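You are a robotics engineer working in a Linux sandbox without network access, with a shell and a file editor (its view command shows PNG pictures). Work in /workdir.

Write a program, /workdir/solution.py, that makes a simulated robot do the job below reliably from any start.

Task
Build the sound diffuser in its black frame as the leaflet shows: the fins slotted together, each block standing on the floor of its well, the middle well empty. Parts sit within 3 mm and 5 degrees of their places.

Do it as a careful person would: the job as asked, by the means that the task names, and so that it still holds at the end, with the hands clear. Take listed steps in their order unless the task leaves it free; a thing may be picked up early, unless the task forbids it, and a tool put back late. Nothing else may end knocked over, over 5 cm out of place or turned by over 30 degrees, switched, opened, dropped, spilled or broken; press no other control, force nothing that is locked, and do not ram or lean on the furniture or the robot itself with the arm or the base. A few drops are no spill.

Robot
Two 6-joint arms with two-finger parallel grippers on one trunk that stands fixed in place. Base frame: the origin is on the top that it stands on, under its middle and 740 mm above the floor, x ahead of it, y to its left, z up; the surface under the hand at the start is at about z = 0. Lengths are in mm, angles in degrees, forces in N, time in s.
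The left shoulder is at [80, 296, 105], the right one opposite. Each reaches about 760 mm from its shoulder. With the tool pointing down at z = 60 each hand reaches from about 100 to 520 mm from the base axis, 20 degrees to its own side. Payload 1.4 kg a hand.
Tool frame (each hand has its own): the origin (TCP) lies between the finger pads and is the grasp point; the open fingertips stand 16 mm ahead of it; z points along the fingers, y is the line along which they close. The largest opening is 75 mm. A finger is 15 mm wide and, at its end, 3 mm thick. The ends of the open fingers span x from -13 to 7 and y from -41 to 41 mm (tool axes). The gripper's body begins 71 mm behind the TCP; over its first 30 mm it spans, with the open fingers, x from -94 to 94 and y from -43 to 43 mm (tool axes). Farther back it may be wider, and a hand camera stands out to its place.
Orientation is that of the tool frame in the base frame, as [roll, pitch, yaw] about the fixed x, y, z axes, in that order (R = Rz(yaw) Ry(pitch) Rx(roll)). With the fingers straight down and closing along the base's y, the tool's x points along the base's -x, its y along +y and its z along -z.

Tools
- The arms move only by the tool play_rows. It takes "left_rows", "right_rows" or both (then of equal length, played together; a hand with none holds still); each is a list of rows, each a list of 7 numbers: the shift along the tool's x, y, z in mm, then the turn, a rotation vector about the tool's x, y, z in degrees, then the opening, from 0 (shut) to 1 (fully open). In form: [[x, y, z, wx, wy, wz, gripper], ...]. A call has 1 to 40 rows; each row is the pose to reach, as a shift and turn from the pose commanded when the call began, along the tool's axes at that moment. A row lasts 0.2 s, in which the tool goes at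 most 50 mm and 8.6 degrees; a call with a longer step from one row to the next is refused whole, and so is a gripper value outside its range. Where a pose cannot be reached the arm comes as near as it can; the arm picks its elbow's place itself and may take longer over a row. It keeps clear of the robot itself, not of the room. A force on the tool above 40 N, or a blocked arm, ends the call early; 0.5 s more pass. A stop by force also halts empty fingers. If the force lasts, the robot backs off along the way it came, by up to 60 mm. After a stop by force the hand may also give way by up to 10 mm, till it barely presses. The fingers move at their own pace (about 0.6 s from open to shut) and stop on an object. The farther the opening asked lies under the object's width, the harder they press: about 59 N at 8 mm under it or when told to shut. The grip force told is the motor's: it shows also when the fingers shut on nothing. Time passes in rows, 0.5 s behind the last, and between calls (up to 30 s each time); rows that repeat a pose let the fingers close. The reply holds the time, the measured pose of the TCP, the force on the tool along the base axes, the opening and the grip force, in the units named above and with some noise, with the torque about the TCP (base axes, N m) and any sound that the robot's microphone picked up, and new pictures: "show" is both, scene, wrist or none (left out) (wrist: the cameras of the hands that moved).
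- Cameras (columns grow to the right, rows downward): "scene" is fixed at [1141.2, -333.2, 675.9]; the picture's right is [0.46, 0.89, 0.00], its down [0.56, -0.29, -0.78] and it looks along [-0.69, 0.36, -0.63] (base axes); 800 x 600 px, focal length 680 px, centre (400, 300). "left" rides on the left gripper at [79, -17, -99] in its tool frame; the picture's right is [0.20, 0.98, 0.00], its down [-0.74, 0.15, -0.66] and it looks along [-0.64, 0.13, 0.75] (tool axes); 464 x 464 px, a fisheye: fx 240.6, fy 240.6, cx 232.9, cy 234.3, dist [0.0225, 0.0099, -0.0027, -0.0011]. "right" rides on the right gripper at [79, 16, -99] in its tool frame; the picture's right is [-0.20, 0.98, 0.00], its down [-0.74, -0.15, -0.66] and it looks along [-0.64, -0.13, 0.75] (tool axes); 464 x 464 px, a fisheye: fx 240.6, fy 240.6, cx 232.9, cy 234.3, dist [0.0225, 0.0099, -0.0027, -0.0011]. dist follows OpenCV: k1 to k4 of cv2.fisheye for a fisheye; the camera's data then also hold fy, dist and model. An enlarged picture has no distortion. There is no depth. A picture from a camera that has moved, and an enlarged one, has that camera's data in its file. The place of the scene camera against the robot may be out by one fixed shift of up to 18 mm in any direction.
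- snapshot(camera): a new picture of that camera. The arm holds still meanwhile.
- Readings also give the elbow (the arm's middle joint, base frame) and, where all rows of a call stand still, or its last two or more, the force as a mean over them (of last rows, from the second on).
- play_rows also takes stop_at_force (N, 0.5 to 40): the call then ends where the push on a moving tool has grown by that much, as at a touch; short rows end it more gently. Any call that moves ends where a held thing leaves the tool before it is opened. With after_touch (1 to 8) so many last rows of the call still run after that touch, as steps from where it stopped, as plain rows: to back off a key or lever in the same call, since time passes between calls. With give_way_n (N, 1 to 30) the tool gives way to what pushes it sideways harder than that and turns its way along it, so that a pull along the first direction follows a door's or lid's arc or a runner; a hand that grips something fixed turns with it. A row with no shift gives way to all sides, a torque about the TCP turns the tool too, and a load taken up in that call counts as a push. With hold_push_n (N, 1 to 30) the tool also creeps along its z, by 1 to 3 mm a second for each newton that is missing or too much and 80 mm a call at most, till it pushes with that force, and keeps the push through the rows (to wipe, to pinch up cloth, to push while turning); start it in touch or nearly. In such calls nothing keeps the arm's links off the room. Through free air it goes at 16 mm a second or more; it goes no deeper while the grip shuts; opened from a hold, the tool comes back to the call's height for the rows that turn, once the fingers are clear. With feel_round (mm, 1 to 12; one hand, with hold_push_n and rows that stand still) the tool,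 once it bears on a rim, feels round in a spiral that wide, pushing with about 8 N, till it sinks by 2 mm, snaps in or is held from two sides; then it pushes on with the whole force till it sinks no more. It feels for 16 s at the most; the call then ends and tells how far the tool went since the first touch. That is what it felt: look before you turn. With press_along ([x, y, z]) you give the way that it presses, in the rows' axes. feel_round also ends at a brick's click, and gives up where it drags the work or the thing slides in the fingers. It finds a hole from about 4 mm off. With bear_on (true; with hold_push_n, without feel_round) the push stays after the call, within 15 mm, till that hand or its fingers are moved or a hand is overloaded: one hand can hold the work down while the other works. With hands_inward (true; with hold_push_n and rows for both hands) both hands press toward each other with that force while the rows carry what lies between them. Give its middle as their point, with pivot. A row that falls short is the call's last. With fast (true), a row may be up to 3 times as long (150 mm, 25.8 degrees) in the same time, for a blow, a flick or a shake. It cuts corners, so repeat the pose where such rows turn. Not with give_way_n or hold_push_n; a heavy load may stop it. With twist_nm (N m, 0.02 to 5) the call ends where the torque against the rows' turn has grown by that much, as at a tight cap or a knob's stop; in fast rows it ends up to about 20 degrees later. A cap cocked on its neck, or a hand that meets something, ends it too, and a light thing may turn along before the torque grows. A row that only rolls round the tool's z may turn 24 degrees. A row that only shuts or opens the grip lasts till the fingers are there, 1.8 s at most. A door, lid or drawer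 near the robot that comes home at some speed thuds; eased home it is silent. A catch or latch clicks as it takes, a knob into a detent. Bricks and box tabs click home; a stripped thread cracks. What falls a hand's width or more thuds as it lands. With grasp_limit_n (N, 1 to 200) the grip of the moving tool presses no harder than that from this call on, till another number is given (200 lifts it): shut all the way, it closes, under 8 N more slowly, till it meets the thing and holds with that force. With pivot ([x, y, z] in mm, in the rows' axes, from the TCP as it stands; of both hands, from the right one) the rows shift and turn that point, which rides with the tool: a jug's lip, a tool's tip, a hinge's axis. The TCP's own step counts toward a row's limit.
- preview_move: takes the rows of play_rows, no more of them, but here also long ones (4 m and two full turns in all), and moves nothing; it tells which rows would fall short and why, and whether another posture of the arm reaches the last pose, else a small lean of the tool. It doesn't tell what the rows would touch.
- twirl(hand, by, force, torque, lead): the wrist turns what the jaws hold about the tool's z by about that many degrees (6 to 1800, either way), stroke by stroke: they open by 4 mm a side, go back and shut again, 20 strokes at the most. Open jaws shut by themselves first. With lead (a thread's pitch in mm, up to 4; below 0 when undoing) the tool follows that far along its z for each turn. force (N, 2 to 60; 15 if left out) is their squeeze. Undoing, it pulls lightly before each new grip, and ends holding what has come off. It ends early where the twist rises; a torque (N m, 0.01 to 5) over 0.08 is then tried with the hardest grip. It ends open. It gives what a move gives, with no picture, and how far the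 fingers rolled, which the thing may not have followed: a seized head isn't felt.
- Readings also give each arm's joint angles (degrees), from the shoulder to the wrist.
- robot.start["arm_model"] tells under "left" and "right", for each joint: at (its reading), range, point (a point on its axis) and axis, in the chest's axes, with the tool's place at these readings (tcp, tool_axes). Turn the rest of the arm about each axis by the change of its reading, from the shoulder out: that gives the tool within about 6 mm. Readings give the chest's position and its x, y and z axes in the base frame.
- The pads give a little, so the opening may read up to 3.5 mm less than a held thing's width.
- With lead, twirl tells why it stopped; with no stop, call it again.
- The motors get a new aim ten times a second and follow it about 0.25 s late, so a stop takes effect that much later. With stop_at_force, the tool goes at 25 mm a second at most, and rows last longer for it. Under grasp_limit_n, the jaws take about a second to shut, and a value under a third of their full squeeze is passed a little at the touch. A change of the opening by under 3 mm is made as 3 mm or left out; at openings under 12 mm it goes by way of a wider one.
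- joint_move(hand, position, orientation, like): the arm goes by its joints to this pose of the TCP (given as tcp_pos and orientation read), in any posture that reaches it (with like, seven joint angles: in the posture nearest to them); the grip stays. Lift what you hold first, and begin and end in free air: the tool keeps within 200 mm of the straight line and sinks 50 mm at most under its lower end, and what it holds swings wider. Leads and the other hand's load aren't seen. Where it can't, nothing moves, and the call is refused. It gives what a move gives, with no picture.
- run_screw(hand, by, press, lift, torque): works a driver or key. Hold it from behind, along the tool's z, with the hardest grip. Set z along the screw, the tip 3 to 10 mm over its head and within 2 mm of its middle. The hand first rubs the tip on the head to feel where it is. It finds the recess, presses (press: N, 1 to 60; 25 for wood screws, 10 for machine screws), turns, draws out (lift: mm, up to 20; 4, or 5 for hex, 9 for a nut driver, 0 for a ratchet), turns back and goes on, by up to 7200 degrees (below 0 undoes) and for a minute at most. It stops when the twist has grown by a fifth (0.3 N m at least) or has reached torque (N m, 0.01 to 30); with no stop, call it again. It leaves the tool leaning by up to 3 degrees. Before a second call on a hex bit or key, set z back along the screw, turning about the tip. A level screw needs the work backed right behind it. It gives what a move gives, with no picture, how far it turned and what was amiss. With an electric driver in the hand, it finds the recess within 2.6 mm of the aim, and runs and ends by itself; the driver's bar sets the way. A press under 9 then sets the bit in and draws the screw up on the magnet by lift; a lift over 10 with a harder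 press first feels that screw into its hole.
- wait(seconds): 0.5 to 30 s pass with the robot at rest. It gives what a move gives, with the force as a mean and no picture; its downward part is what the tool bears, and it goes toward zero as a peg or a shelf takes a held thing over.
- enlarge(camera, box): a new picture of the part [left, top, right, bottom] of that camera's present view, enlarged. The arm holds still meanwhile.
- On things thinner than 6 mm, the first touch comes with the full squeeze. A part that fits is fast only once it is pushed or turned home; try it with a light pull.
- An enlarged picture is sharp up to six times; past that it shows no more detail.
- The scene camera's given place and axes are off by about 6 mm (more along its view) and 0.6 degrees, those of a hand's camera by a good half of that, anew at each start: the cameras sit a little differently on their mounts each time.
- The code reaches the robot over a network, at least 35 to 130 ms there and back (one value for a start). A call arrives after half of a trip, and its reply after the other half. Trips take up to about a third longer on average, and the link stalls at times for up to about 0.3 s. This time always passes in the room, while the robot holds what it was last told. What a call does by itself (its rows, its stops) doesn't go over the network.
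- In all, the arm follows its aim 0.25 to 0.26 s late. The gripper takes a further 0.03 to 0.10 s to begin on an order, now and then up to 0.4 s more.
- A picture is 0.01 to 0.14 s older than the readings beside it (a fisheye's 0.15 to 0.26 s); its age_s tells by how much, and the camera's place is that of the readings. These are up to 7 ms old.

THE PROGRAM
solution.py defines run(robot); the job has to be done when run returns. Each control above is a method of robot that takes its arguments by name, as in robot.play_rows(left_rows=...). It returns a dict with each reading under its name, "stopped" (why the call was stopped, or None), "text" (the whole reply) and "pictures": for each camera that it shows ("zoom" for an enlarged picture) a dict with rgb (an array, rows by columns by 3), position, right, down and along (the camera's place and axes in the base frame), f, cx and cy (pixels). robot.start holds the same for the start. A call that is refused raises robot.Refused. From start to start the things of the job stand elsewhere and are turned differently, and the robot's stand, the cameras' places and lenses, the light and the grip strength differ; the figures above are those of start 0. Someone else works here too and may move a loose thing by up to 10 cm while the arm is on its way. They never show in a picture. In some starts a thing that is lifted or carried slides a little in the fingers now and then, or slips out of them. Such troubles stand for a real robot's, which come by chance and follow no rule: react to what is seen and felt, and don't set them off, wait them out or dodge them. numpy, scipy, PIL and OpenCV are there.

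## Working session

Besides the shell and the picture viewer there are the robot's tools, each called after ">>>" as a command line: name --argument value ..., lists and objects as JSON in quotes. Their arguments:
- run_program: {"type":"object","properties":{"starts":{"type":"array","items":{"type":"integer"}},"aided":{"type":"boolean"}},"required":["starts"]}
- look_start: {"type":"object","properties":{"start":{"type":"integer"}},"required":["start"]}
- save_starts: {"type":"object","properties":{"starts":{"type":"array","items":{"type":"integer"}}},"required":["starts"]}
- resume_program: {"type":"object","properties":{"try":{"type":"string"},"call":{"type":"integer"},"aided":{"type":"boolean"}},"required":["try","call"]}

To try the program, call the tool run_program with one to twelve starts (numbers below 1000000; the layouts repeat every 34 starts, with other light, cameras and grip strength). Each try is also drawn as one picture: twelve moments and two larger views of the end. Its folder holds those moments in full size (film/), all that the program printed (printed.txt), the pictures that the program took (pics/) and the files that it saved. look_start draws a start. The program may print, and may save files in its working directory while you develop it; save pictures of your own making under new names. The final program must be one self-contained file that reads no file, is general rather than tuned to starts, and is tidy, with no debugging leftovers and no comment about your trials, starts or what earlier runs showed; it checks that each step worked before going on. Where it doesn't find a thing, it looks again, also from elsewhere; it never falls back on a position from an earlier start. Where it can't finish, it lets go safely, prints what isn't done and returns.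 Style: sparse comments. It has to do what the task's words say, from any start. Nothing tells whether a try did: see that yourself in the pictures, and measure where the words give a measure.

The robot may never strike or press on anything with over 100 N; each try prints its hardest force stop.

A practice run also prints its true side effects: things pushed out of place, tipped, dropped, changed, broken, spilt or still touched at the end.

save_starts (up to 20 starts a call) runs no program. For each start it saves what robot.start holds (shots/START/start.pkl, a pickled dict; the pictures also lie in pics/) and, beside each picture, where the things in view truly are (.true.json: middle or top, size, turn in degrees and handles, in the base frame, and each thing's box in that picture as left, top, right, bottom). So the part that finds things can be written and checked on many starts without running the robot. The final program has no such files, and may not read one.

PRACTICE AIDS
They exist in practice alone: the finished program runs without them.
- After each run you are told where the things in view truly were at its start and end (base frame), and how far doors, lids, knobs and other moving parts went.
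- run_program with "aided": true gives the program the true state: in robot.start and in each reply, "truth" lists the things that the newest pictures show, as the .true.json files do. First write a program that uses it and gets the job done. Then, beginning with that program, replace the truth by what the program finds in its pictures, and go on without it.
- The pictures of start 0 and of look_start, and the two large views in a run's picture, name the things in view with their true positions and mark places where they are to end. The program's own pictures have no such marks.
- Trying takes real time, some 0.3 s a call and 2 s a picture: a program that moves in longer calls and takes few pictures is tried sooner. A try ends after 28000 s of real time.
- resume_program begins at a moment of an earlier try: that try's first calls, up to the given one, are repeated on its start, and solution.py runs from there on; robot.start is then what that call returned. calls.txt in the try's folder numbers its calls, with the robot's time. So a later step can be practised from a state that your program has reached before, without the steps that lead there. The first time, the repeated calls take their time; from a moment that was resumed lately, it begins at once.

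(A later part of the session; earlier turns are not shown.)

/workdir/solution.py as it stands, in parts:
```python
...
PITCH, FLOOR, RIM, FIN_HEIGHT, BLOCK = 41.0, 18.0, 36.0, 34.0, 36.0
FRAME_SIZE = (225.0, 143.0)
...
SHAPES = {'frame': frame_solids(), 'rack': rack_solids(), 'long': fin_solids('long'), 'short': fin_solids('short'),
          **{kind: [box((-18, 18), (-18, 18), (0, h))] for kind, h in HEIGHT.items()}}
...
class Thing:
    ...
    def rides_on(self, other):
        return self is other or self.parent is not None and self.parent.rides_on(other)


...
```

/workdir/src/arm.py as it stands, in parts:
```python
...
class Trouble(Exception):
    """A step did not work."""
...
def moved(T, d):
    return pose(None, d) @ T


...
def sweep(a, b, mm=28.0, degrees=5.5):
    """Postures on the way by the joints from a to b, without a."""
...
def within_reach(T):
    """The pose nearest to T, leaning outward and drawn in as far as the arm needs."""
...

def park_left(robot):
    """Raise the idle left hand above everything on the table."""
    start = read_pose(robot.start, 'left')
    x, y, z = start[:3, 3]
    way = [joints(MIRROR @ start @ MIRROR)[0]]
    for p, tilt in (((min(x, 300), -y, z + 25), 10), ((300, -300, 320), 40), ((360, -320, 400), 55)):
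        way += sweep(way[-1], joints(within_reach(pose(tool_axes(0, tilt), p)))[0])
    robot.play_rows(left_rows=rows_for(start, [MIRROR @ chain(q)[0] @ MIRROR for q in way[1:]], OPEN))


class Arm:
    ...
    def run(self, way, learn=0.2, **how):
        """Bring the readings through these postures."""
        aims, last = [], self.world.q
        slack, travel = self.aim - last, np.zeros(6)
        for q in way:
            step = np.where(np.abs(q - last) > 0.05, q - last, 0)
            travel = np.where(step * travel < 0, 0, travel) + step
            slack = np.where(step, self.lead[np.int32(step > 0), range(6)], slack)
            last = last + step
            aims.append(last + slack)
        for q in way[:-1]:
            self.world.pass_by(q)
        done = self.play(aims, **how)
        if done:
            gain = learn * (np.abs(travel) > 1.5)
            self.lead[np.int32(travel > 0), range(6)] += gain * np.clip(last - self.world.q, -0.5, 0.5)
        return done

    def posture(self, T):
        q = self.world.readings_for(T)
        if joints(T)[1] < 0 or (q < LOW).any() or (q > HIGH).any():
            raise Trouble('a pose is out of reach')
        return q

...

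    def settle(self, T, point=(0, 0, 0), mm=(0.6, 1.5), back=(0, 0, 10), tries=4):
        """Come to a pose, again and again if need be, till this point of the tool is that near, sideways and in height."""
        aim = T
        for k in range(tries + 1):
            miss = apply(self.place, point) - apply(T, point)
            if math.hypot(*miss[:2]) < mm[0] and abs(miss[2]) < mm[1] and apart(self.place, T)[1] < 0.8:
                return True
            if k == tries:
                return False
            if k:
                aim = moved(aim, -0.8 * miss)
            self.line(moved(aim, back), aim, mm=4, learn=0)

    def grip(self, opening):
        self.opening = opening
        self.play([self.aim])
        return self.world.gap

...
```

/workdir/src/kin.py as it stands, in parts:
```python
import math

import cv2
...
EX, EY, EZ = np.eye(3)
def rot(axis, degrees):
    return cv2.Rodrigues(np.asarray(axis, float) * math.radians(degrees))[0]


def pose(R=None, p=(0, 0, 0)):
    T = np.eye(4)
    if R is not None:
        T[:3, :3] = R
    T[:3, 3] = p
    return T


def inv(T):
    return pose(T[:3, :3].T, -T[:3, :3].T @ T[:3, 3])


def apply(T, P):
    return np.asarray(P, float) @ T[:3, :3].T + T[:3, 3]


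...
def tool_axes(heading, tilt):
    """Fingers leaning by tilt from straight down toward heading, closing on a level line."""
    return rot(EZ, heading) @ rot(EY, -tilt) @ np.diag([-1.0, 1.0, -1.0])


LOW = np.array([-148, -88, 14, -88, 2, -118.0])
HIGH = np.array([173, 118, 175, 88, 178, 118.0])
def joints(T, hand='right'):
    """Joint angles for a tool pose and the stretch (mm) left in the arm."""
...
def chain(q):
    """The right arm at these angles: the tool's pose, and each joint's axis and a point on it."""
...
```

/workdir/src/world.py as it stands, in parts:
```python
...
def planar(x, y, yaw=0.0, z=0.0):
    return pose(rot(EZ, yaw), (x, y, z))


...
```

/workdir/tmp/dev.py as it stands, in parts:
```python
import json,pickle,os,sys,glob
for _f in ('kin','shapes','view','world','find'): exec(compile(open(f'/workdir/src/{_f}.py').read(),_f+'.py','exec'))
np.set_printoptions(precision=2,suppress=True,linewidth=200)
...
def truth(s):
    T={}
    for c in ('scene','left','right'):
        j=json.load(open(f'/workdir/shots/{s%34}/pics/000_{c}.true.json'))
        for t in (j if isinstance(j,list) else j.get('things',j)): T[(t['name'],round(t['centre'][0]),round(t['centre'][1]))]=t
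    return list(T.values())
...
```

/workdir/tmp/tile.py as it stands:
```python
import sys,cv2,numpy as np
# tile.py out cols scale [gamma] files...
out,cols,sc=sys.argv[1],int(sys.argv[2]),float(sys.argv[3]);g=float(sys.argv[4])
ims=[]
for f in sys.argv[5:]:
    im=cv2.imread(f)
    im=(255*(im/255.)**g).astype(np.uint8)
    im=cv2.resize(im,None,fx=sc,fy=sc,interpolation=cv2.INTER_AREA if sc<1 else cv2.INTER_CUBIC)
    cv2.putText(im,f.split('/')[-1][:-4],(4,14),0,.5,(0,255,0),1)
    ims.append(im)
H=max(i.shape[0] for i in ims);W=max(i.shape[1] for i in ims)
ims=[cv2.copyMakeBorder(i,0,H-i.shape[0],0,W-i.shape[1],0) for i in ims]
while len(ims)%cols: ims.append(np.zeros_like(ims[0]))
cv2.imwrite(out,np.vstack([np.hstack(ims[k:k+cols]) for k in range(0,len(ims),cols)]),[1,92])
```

View /workdir/start0/pics/000_scene.png

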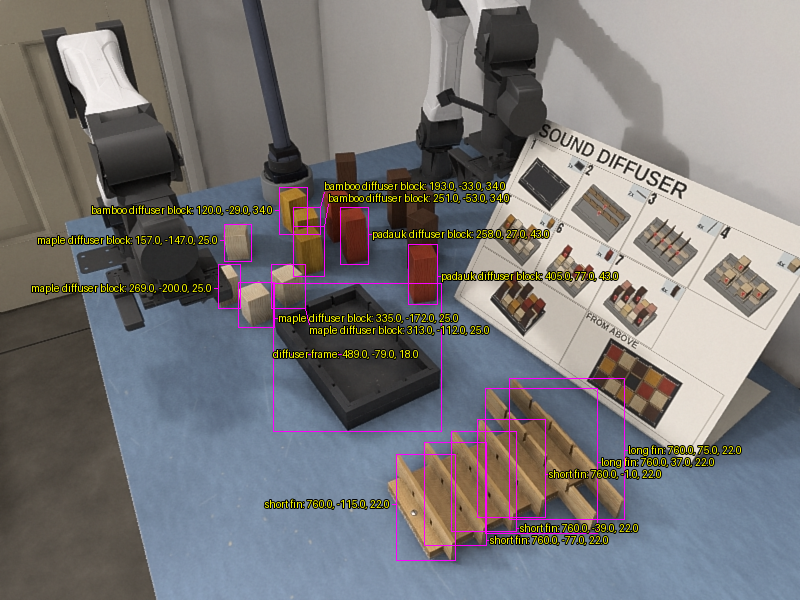

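```bash
cd /workdir && cat tmp/t15.py; ls runs | tail -30; ls tmp; python - <<'E'
exec(open('/workdir/tmp/dev.py').read())
for t in truth(0): print(t)
E
```

```text
exec(open('tmp/dev.py').read())
out=[];W={}
for s in (0,5,9,17,18,21):
    L=pickle.load(open(f'runs/011_start{s}/log.pkl','rb'));r=L[0]
    w=World(rd(r),inv(rd(r))@View(r['pictures']['right']).T)
    v=w.view(r['pictures']['right']);w.observe(v,w.hand)
    v=w.view(L[5]['pictures']['right']);w.observe(v,w.hand)
    c=spot(v,likeness(v)['black'],covered(v,w.bodies()),(225,143,36),9,(350,750,-350,200))
    fr=w.add('frame',planar(*c[0][1:]),None,(20,20,0),(0,0,5));w.observe(v,fr)
    G=[planar(*t['centre'][:2],t['yaw']) for t in truth(s) if 'frame' in t['name']][0]@inv(planar(*fr.T[:2,3],(yaw_of(fr.T)+90)%180-90))
    c=spot(v,likeness(v)['fin'],covered(v,w.bodies()),(110,215,30),9,(600,900,-300,200));print(s,c[:2],(inv(G)@planar(760,-20))[:2,3])
    rack=w.add('rack',planar(*c[0][1:3],(c[0][3]+90)%180-90),None,(10,10,0),(0,0,5))
    for k,y in enumerate(RACK_SLOTS): w.add('short',planar(0,y,0,5),rack,0,0)
    f=w.fit(v,rack);w.believe(f);print('  rack',f.quality,f.count,rack.T[:2,3],yaw_of(rack.T),yaw_of(inv(G)))
    for k in (5,3,4,6,2,1):
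        v=w.view(L[k]['pictures']['right']);w.observe(v,fr);w.observe(v,rack)
        lk=likeness(v)
        for b in w.things[8:]: w.observe(v,b)
        if k in (5,3):
          for kind,h in HEIGHT.items():
            res=[]
            for sc,x,y,yaw in spot(v,lk[kind],covered(v,w.bodies([])),(36,36,h),3.5,(50,700,-380,300))[:9]:
                if any(math.dist((x,y),t.T[:2,3])<34 for t in w.things): continue
                b=w.add(kind,planar(x,y,yaw),None,(5,5,0),(0,0,8));f=w.fit(v,b);res.append(f'{sc:.2f}/{f.quality:.2f}/{f.count}')
                if f.quality>.4 and f.count>20: w.believe(f)
                else: w.things.remove(b)
            print('  ',k,kind,res)
        if k==3:
            G=[planar(*t['centre'][:2],t['yaw']) for t in truth(s) if 'frame' in t['name']][0]@inv(planar(*fr.T[:2,3],(yaw_of(fr.T)+90)%180-90))
            X,Y=np.meshgrid(np.arange(0,1000,2),np.arange(500,-500,-2));im=np.uint8(v.sample(v.project(apply(inv(G),np.stack([X,Y,0*X],-1))))[:,:,::-1]).copy()
            for t in range(0,500,50): im[t]=im[t]//2;im[:,t]=im[:,t]//2
            out.append(im)
    print(len(w.things))
cv2.imwrite('tmp/a.jpg',np.vstack([np.hstack(out[:3]),np.hstack(out[3:])]))
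002_start1
004_start0
005_start0
006_start0
007_start0
008_start0
009_start0
009_start11
009_start2
010_start0
010_start11
011_start0
011_start17
011_start18
011_start21
011_start5
011_start9
012_start0
012_start3
013_start17
014_start3
015_start3
a.jpg
b.jpg
base0.py
cal0.pkl
cal11.pkl
cal2.pkl
dev.py
devrun.py
exp1.py
exp2.py
exp3.py
exp4.py
fitkin.py
grid.py
leaf0.py
m0.jpg
m1.jpg
m2.jpg
m3.jpg
m4.jpg
m5.jpg
mont.py
t1.py
t10.py
t11.py
t12.py
t13.py
t14.py
t15.py
t16.py
t17.py
t2.py
t3.py
t4.py
t5.py
t6.py
t7.py
t8.py
t9.py
tile.py
{'name': 'diffuser frame', 'centre': [489.0, -79.0, 18.0], 'size': [225.0, 143.0, 36.0], 'yaw': 5.0, 'tilt': 0, 'foot_top_z': [0.0, 36.0], 'box': [340, 82, 491, 285]}
{'name': 'long fin', 'centre': [760.0, 37.0, 22.0], 'size': [210.0, 4.0, 34.0], 'yaw': 0.0, 'tilt': 0, 'foot_top_z': [5.0, 39.0], 'box': [396, 272, 441, 341]}
{'name': 'long fin', 'centre': [760.0, 75.0, 22.0], 'size': [210.0, 4.0, 34.0], 'yaw': 0.0, 'tilt': 0, 'foot_top_z': [5.0, 39.0], 'box': [409, 268, 455, 338]}
{'name': 'short fin', 'centre': [760.0, -115.0, 22.0], 'size': [128.0, 4.0, 34.0], 'yaw': 0.0, 'tilt': 0, 'foot_top_z': [5.0, 39.0]}
{'name': 'short fin', 'centre': [760.0, -77.0, 22.0], 'size': [128.0, 4.0, 34.0], 'yaw': 0.0, 'tilt': 0, 'foot_top_z': [5.0, 39.0], 'box': [360, 305, 383, 345]}
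{'name': 'short fin', 'centre': [760.0, -39.0, 22.0], 'size': [128.0, 4.0, 34.0], 'yaw': 0.0, 'tilt': 0, 'foot_top_z': [5.0, 39.0], 'box': [373, 294, 402, 342]}
{'name': 'short fin', 'centre': [760.0, -1.0, 22.0], 'size': [128.0, 4.0, 34.0], 'yaw': 0.0, 'tilt': 0, 'foot_top_z': [5.0, 39.0], 'box': [387, 290, 418, 338]}
{'name': 'maple diffuser block', 'centre': [335.0, -172.0, 25.0], 'size': [36.0, 36.0, 50.0], 'yaw': 7.0, 'tilt': 0, 'foot_top_z': [0.0, 50.0], 'box': [322, 38, 407, 113]}
{'name': 'maple diffuser block', 'centre': [269.0, -200.0, 25.0], 'size': [36.0, 36.0, 50.0], 'yaw': 3.0, 'tilt': 0, 'foot_top_z': [0.0, 50.0], 'box': [279, -44, 383, 42]}
{'name': 'maple diffuser block', 'centre': [157.0, -147.0, 25.0], 'size': [36.0, 36.0, 50.0], 'yaw': -20.0, 'tilt': 0, 'foot_top_z': [0.0, 50.0]}
{'name': 'maple diffuser block', 'centre': [313.0, -112.0, 25.0], 'size': [36.0, 36.0, 50.0], 'yaw': 12.0, 'tilt': 0, 'foot_top_z': [0.0, 50.0], 'box': [366, 6, 469, 103]}
{'name': 'bamboo diffuser block', 'centre': [251.0, -53.0, 34.0], 'size': [36.0, 36.0, 68.0], 'yaw': 0.0, 'tilt': 0, 'foot_top_z': [0.0, 68.0], 'box': [413, -10, 472, 42]}
{'name': 'bamboo diffuser block', 'centre': [193.0, -33.0, 34.0], 'size': [36.0, 36.0, 68.0], 'yaw': -8.0, 'tilt': 0, 'foot_top_z': [0.0, 68.0]}
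{'name': 'bamboo diffuser block', 'centre': [120.0, -29.0, 34.0], 'size': [36.0, 36.0, 68.0], 'yaw': 9.0, 'tilt': 0, 'foot_top_z': [0.0, 68.0]}
{'name': 'padauk diffuser block', 'centre': [405.0, 77.0, 43.0], 'size': [36.0, 36.0, 86.0], 'yaw': -14.0, 'tilt': 0, 'foot_top_z': [0.0, 86.0], 'box': [477, 121, 511, 169]}
{'name': 'padauk diffuser block', 'centre': [258.0, 27.0, 43.0], 'size': [36.0, 36.0, 86.0], 'yaw': -8.0, 'tilt': 0, 'foot_top_z': [0.0, 86.0]}
```

```bash
cd /workdir && cat > tmp/t18.py <<'E'
exec(open('tmp/dev.py').read())
def mintilt(p,head,zs,need=8):
    for t in range(-10,50,2):
        ok=True
        for z in zs:
            T=pose(tool_axes(head,t),(p[0],p[1],z));q,s=joints(T)
            if s<need or min((q-LOW).min(),(HIGH-q).min())<5: ok=False
        if ok: return t
    return 99
for cx,cy,yaw in ((520,-220,0),(490,-215,0),(470,-215,0),(500,-225,-12),(480,-225,-12),(520,-235,-20),(500,-235,-20),(500,-262,90),(480,-220,10)):
    F=planar(cx,cy,yaw)
    print((cx,cy,yaw),'long',[min(mintilt(apply(F,(0,y,0)),yaw+k,(55,100)) for k in (0,180)) for y in (-20.5,20.5)],
      'short+',[mintilt(apply(F,(x,0,0)),yaw+90,(55,100)) for x in (-61.5,-20.5,20.5,61.5)],
      'short-',[mintilt(apply(F,(x,0,0)),yaw-90,(55,100)) for x in (-61.5,-20.5,20.5,61.5)],
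      'maple far',[mintilt(apply(F,(82,y,0)),yaw,(68,112)) for y in (-41,41)],'walnut far',[mintilt(apply(F,(82,y,0)),yaw,(110,160)) for y in (-41,41)],'near',[mintilt(apply(F,(-82,y,0)),yaw,(110,160)) for y in (-41,41)])
for s in range(34):
    if s in (8,31): continue
    tr=truth(s);f=[t for t in tr if 'frame' in t['name']][0]
    print(s,f['centre'][:2],f['yaw'],[(t['name'][0],int(t['centre'][0]),int(t['centre'][1])) for t in tr if 'block' in t['name'] and t['centre'][0]>310 and (t['centre'][1]<-100 or t['centre'][0]>400)])
E
python tmp/t18.py
```

```text
(520, -220, 0) long [10, 12] short+ [-8, 18, 99, 99] short- [-10, -10, 99, 99] maple far [30, 32] walnut far [36, 38] near [10, 12]
(490, -215, 0) long [6, 8] short+ [-10, -2, 30, 99] short- [-10, -10, 99, 99] maple far [24, 26] walnut far [30, 32] near [8, 8]
(470, -215, 0) long [4, 4] short+ [-10, -10, 10, 99] short- [-10, -10, -10, 99] maple far [18, 22] walnut far [26, 28] near [6, 8]
(500, -225, -12) long [8, 10] short+ [-6, 4, 18, 40] short- [-10, -10, -10, 99] maple far [22, 30] walnut far [30, 36] near [8, 12]
(480, -225, -12) long [4, 6] short+ [-10, -2, 10, 28] short- [-10, -10, -10, 99] maple far [18, 24] walnut far [26, 32] near [6, 10]
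(520, -235, -20) long [10, 14] short+ [2, 10, 22, 40] short- [99, -10, -10, 99] maple far [26, 34] walnut far [32, 40] near [10, 16]
(500, -235, -20) long [6, 10] short+ [-2, 4, 14, 30] short- [99, -10, -10, 99] maple far [22, 30] walnut far [28, 36] near [8, 14]
(500, -262, 90) long [99, -10] short+ [99, 99, 99, 99] short- [8, 8, 8, 8] maple far [99, 6] walnut far [99, 40] near [99, 99]
(480, -220, 10) long [6, 6] short+ [-10, -10, 99, 99] short- [-10, -10, 99, 99] maple far [22, 22] walnut far [28, 28] near [6, 6]
0 [489.0, -79.0] 5.0 [('m', 335, -172), ('m', 313, -112), ('p', 405, 77)]
1 [513.0, -19.0] -5.0 [('m', 324, -103)]
2 [499.0, -57.0] -24.0 [('m', 386, -212)]
3 [515.0, -78.0] -8.0 [('m', 345, -199), ('m', 331, -140)]
4 [490.0, -86.0] 8.0 [('m', 315, -156)]
5 [489.0, -33.0] -2.0 [('m', 430, -169), ('p', 425, 129)]
6 [495.0, -100.0] 0.0 [('m', 376, -226)]
7 [512.0, -30.0] 9.0 [('m', 411, -215)]
9 [542.0, -76.0] 6.0 [('m', 379, -151)]
10 [522.0, -17.0] 1.0 [('m', 418, -200), ('m', 338, -184), ('m', 418, -135)]
11 [498.0, -49.0] -18.0 [('m', 315, -181)]
12 [516.0, -17.0] -3.0 [('m', 345, -130)]
13 [504.0, -54.0] -11.0 [('m', 333, -147), ('m', 327, -208)]
14 [495.0, -33.0] 2.0 [('m', 399, -239), ('m', 365, -159)]
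15 [526.0, -79.0] 4.0 [('m', 320, -157), ('m', 389, -208), ('m', 324, -240)]
16 [502.0, -71.0] 9.0 [('m', 367, -206), ('m', 330, -101)]
17 [521.0, -17.0] 2.0 [('m', 416, -201), ('m', 324, -176)]
18 [502.0, -93.0] 5.0 [('m', 342, -185), ('m', 454, 39)]
19 [504.0, -17.0] 11.0 [('m', 340, -141)]
20 [502.0, -65.0] -7.0 [('m', 417, -214)]
21 [513.0, -79.0] 7.0 [('m', 459, -231), ('m', 324, -180)]
22 [503.0, -37.0] 11.0 [('m', 339, -171), ('m', 315, -108)]
23 [497.0, -11.0] 1.0 [('m', 334, -209), ('m', 393, -204), ('m', 335, -113), ('b', 395, -126)]
24 [501.0, -98.0] 7.0 [('m', 339, -171), ('p', 417, 73)]
25 [510.0, -97.0] 21.0 [('m', 313, -183)]
26 [511.0, -12.0] -3.0 [('m', 337, -122), ('m', 429, -136)]
27 [503.0, -92.0] -6.0 [('m', 328, -103), ('m', 333, -204)]
28 [499.0, -29.0] 8.0 [('m', 412, -238)]
29 [495.0, -22.0] -16.0 [('m', 456, -211), ('m', 351, -190)]
30 [508.0, -58.0] -5.0 [('m', 340, -194)]
32 [518.0, -51.0] -2.0 [('m', 355, -117), ('m', 341, -198)]
33 [512.0, -11.0] -3.0 [('m', 428, -194), ('m', 362, -159)]
```

```bash
cd /workdir && cat > tmp/t19.py <<'E'
exec(open('tmp/dev.py').read())
for y,L in ((-115,128),(-77,128),(-39,128),(-1,128),(37,210),(75,210)):
    end=760-L/2;out=[]
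    for t in (44,48,50,52,55,58,60,62):
        z=max(30,26-(99*math.cos(math.radians(t))-79*math.sin(math.radians(t))))
        x=max(x for x in range(500,800) if joints(pose(tool_axes(0,t),(x,y,z)))[1]>4)
        out.append(f'{t}: {x-end:4.0f} z{z:.0f}')
    print(y,' | '.join(out), joints(pose(tool_axes(0,58),(end-3,y,38))))
E
python tmp/t19.py; python tmp/tile.py tmp/a.jpg 3 1 0.8 $(ls runs/015_start3/film/* | sed -n '10,12p'); ls runs/015_start3 runs/014_start3 runs/012_start0/film; cat runs/012_start0/log.txt | tail -15
```

```text
-115 44:  -18 z30 | 48:   -2 z30 | 50:    7 z30 | 52:   15 z30 | 55:   25 z34 | 58:   35 z41 | 60:   41 z45 | 62:   47 z49 (array([ 19.75,  55.82,  59.13,   8.63, 106.65,  10.77]), 39.9196154208737)
-77 44:  -34 z30 | 48:  -17 z30 | 50:   -9 z30 | 52:   -1 z30 | 55:   10 z34 | 58:   20 z41 | 60:   26 z45 | 62:   33 z49 (array([ 23.4 ,  60.52,  50.02,  13.7 , 109.68,  12.92]), 25.620062729349684)
-39 44:  -54 z30 | 48:  -36 z30 | 50:  -28 z30 | 52:  -19 z30 | 55:   -8 z34 | 58:    2 z41 | 60:    8 z45 | 62:   15 z49 (array([ 26.86,  68.  ,  35.31,  21.7 , 112.53,  15.02]), 9.096179646302346)
-1 44:  -77 z30 | 48:  -59 z30 | 50:  -51 z30 | 52:  -42 z30 | 55:  -31 z34 | 58:  -20 z41 | 60:  -14 z45 | 62:   -7 z49 (array([ 30.12,  78.84,  13.76,  33.25, 115.19,  17.09]), -9.4739483468544)
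37 44:  -65 z30 | 48:  -46 z30 | 50:  -37 z30 | 52:  -28 z30 | 55:  -17 z34 | 58:   -6 z41 | 60:    1 z45 | 62:    8 z49 (array([ 35.4 ,  72.73,  25.31,  29.42, 119.42,  20.63]), 2.6208935847095063)
75 44: -100 z30 | 48:  -80 z30 | 50:  -71 z30 | 52:  -62 z30 | 55:  -49 z34 | 58:  -38 z41 | 60:  -31 z45 | 62:  -24 z49 (array([ 38.33,  78.77,  13.76,  36.01, 121.73,  22.73]), -20.780139581778485)
runs/012_start0/film:
00_0s.png
01_18s.png
02_33s.png
03_49s.png
04_68s.png
05_88s.png
06_109s.png
07_130s.png
08_155s.png
09_182s.png
10_214s.png
11_247s.png

runs/014_start3:
calls.txt
film
film.png
log.txt
pics
printed.txt
solution.py

runs/015_start3:
calls.txt
film
film.png
log.pkl
log.txt
pics
printed.txt
solution.pycat: runs/012_start0/log.txt: No such file or directory
```

```bash
cd /workdir && cat > tmp/t20.py <<'E'
exec(open('tmp/dev.py').read())
for y,L in ((75,210),(-1,128)):
  end=760-L/2
  for h in (0,10,15,20,25,32):
    out=[]
    for roll in (0,10,20,30,-20):
        best=None
        for t in np.arange(50,80,.5):
            R=tool_axes(h,t)@rot(EZ,roll);T=pose(R,np.array([end+7,y,32])-R@(0,0,16))
            cam=apply(T,(79,16,-99))
            if cam[2]>22: best=(t,joints(T)[1],math.degrees(math.acos(abs(R[1,1]))),cam[1])
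        out.append(f'r{roll}: t{best[0]:.0f} s{best[1]:5.1f} mis{best[2]:3.0f} cy{best[3]:4.0f}')
    print(y,h,' | '.join(out))
E
python tmp/t20.py
```

```text
75 0 r0: t60 s-13.8 mis  0 cy  91 | r10: t61 s -3.8 mis 10 cy 104 | r20: t63 s  8.1 mis 20 cy 117 | r30: t66 s 24.0 mis 30 cy 128 | r-20: t59 s-23.7 mis 20 cy  63
75 10 r0: t60 s  2.1 mis 10 cy  67 | r10: t61 s 11.0 mis 10 cy  80 | r20: t63 s 21.9 mis 18 cy  93 | r30: t66 s 37.0 mis 27 cy 105 | r-20: t59 s -5.1 mis 27 cy  39
75 15 r0: t60 s  7.9 mis 15 cy  54 | r10: t61 s 16.1 mis 13 cy  68 | r20: t63 s 26.4 mis 19 cy  81 | r30: t66 s 41.0 mis 27 cy  93 | r-20: t59 s  2.2 mis 30 cy  27
75 20 r0: t60 s 12.2 mis 20 cy  42 | r10: t61 s 19.7 mis 17 cy  56 | r20: t63 s 29.2 mis 21 cy  69 | r30: t66 s 43.3 mis 28 cy  81 | r-20: t59 s  8.1 mis 35 cy  16
75 25 r0: t60 s 15.0 mis 25 cy  31 | r10: t61 s 21.7 mis 22 cy  44 | r20: t63 s 30.5 mis 23 cy  57 | r30: t66 s 43.9 mis 30 cy  69 | r-20: t59 s 12.5 mis 39 cy   5
75 32 r0: t60 s 16.4 mis 32 cy  15 | r10: t61 s 22.0 mis 28 cy  27 | r20: t63 s 29.7 mis 28 cy  40 | r30: t66 s 42.0 mis 33 cy  52 | r-20: t59 s 16.2 mis 45 cy  -9
-1 0 r0: t60 s -1.9 mis  0 cy  15 | r10: t61 s  7.3 mis 10 cy  28 | r20: t63 s 18.5 mis 20 cy  41 | r30: t66 s 33.9 mis 30 cy  52 | r-20: t59 s-10.0 mis 20 cy -13
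-1 10 r0: t60 s  9.9 mis 10 cy  -9 | r10: t61 s 17.8 mis 10 cy   4 | r20: t63 s 27.8 mis 18 cy  17 | r30: t66 s 42.2 mis 27 cy  29 | r-20: t59 s  4.8 mis 27 cy -37
-1 15 r0: t60 s 13.6 mis 15 cy -22 | r10: t61 s 20.8 mis 13 cy  -8 | r20: t63 s 30.1 mis 19 cy   5 | r30: t66 s 43.9 mis 27 cy  17 | r-20: t59 s 10.1 mis 30 cy -49
-1 20 r0: t60 s 15.8 mis 20 cy -34 | r10: t61 s 22.2 mis 17 cy -20 | r20: t63 s 30.7 mis 21 cy  -7 | r30: t66 s 43.8 mis 28 cy   5 | r-20: t59 s 14.0 mis 35 cy -60
-1 25 r0: t60 s 16.5 mis 25 cy -45 | r10: t61 s 22.1 mis 22 cy -32 | r20: t63 s 29.8 mis 23 cy -19 | r30: t66 s 42.1 mis 30 cy  -7 | r-20: t59 s 16.3 mis 39 cy -71
-1 32 r0: t60 s 15.0 mis 32 cy -61 | r10: t61 s 19.4 mis 28 cy -49 | r20: t63 s 25.9 mis 28 cy -36 | r30: t66 s 37.1 mis 33 cy -24 | r-20: t59 s 17.1 mis 45 cy -85
```

```bash
cd /workdir
cat > src/space.py <<'E'
def frame_bounds():
    x, y = FRAME_SIZE[0] / 2, FRAME_SIZE[1] / 2
    return [((-x, -y, 0), (x, y, FLOOR)), ((-x, -y, 0), (x, 12 - y, RIM)), ((-x, y - 12, 0), (x, y, RIM)),
            ((-x, -y, 0), (12 - x, y, RIM)), ((x - 12, -y, 0), (x, y, RIM))]


def extent(kind):
    corners = np.concatenate([s.corners for s in SHAPES[kind]])
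    return corners.min(0), corners.max(0)


BOUNDS = {kind: np.array(frame_bounds() if kind == 'frame' else [extent(kind)]) for kind in SHAPES}
POST = (np.eye(4), np.array([(-50, -50, 0), (50, 50, 900)]))
CAMERA = (79.0, 16.0, -99.0)


@functools.cache
def hand_points(gap):
    """Balls (x, y, z, radius) in the tool frame that outline the fingers, the hand's body and the camera."""
    points = []
    for z in (16, 11, 5, -3, -10, -18, -26, -34, -42, -50, -58, -68):
        back, thick = (np.interp(-z, (-16, -5, 18, 42, 58), v) for v in ((-5, -13, -23, -48, -94), (3, 5, 10, 18, 24)))
        points += [(x, s * y, z, 0) for x in np.linspace(back, 6, 3 - int(back / 20)) for y in (gap / 2, gap / 2 + thick) for s in (-1, 1)]
    points += [(x, y, z, 8) for x in np.linspace(-88, 2, 6) for y in np.linspace(-38, 38, 5) for z in (-76, -110, -150)
               if z == -76 or x in (-88, 2) or abs(y) == 38]
    points += [(*CAMERA, 18.5), (60, 12, -112, 12), (40, 8, -124, 12), (20, 4, -136, 12), (-44, 0, -175, 45)]
    return np.array(points, float)


@functools.cache
def shell(kind):
    """Points on the box round a thing."""
    low, high = extent(kind)
    grid = np.stack(np.meshgrid(*(np.linspace(a, b, 2 + int((b - a) / 14)) for a, b in zip(low, high))), -1).reshape(-1, 3)
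    return grid[(np.isclose(grid, low) | np.isclose(grid, high)).any(1)]


def balls(points):
    return np.pad(points, ((0, 0), (0, 1)))


def room(poses, shape, things, table=True):
    """The least distance between a shape of balls, taken through these poses, and the things or the table."""
    P = np.concatenate([apply(T, shape[:, :3]) for T in poses])
    radius = np.tile(shape[:, 3], len(poses))
    least = (P[:, 2] - radius).min() if table else 100.0
    for T, (low, high) in [POST] + [(t.place, b) for t in things for b in BOUNDS[t.kind]]:
        over = np.abs(apply(inv(T), P) - (low + high) / 2) - (high - low) / 2
        least = min(least, (np.linalg.norm(np.maximum(over, 0), axis=1) + np.minimum(over.max(1), 0) - radius).min())
    return least
E
python - <<'E'
import re
p='/workdir/src/kin.py';s=open(p).read()
s=s.replace('import math\n','import functools\nimport itertools\nimport math\n',1);open(p,'w').write(s)
p='/workdir/src/arm.py';s=open(p).read()
s=s.replace("np.abs(q - last) > 0.05","np.abs(q - last) > 0.12")
a=s.index('    def settle(');b=s.index('    def grip(')
s=s[:a]+'''    def travel(self, goal, margin=16.0):
        """Go up, over and down again, as low as keeps the hand and its load clear of everything."""
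        world, start = self.world, self.place
        load = [t for t in world.things if t.rides_on(world.hand)]
        others = [t for t in world.things if t not in load]
        shape = np.vstack([hand_points(round(max(world.gap, self.opening)))] +
                          [balls(apply(inv(start) @ t.place, shell(t.kind))) for t in load])
        for height in np.arange(min(start[2, 3], goal[2, 3]), 420, 15):
            up, down = rise(start, height), rise(goal, height)[::-1]
            a, b = self.posture(up[-1]), self.posture(down[0])
            over = sweep(a, b)
            if room([up[-1]] + [chain(q + world.basis @ world.errors)[0] for q in over], shape, others) > margin:
                way = [self.posture(T) for T in up[1:]] + over + [self.posture(T) for T in down[1:]]
                if not self.run(way):
                    raise Trouble('the arm met something on its way')
                return
        raise Trouble('there is no free way')

'''+s[b:]
s=s.replace('''def park_left''','''def rise(T, height, step=15.0):
    """Poses from T straight up to that height, leaning as the arm needs."""
    lift = max(height - T[2, 3], 0)
    return [T] + [within_reach(moved(T, (0, 0, z))) for z in np.linspace(0, lift, 1 + math.ceil(lift / step))[1:]]


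def easy(poses, stretch=10.0):
    """Whether the arm reaches these poses with something to spare."""
    return all(left > stretch and (q > LOW + 6).all() and (q < HIGH - 6).all() for q, left in map(joints, poses))


def park_left''')
open(p,'w').write(s)
E
cat > build.sh <<'E'
#!/bin/bash
cd /workdir; rm -f solution.py
for f in kin shapes view world find space arm job; do [ $f != kin ] && printf '\n\n' >> solution.py; cat src/$f.py >> solution.py; done
cat /dev/null "$@" >> solution.py; python -m py_compile solution.py
E
sed -i "s/for _f in ('kin','shapes','view','world','find')/for _f in ('kin','shapes','view','world','find','space','arm','job')/" tmp/dev.py; cat runs/015_start3/calls.txt | head -8; cat runs/014_start3/log.txt | head -30
```

```text
1 0.8 s joint_move
2 2.8 s play_rows
3 4.5 s play_rows
4 6.1 s play_rows
5 7.7 s play_rows
6 8.4 s play_rows
7 9.4 s play_rows
8 10.1 s play_rows
   e [-0.1   0.69 -0.65 -0.52 -0.35 -0.17]
[[0.3, 0.1, -1.0], [0.2, -0.2, -0.7], [-0.1, -0.1, 0.5], [-0.7, -0.4, -1.2], [-1.0, 0.7, 0.6], [0.5, 0.8, 0.5], [0.4, 0.9, 1.2], [-0.1, 0.3, 0.5]]
   e [ 0.32  0.12  0.75 -0.29 -0.29 -0.28]
[[0.4, -2.4, 0.3], [-1.1, 0.0, -0.8], [-0.3, 0.2, -1.4], [-0.1, 0.9, -0.3], [-0.1, 0.6, -1.2], [3.8, 0.5, 2.0], [1.4, 0.3, 1.2], [0.0, -0.4, 0.2]]
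```

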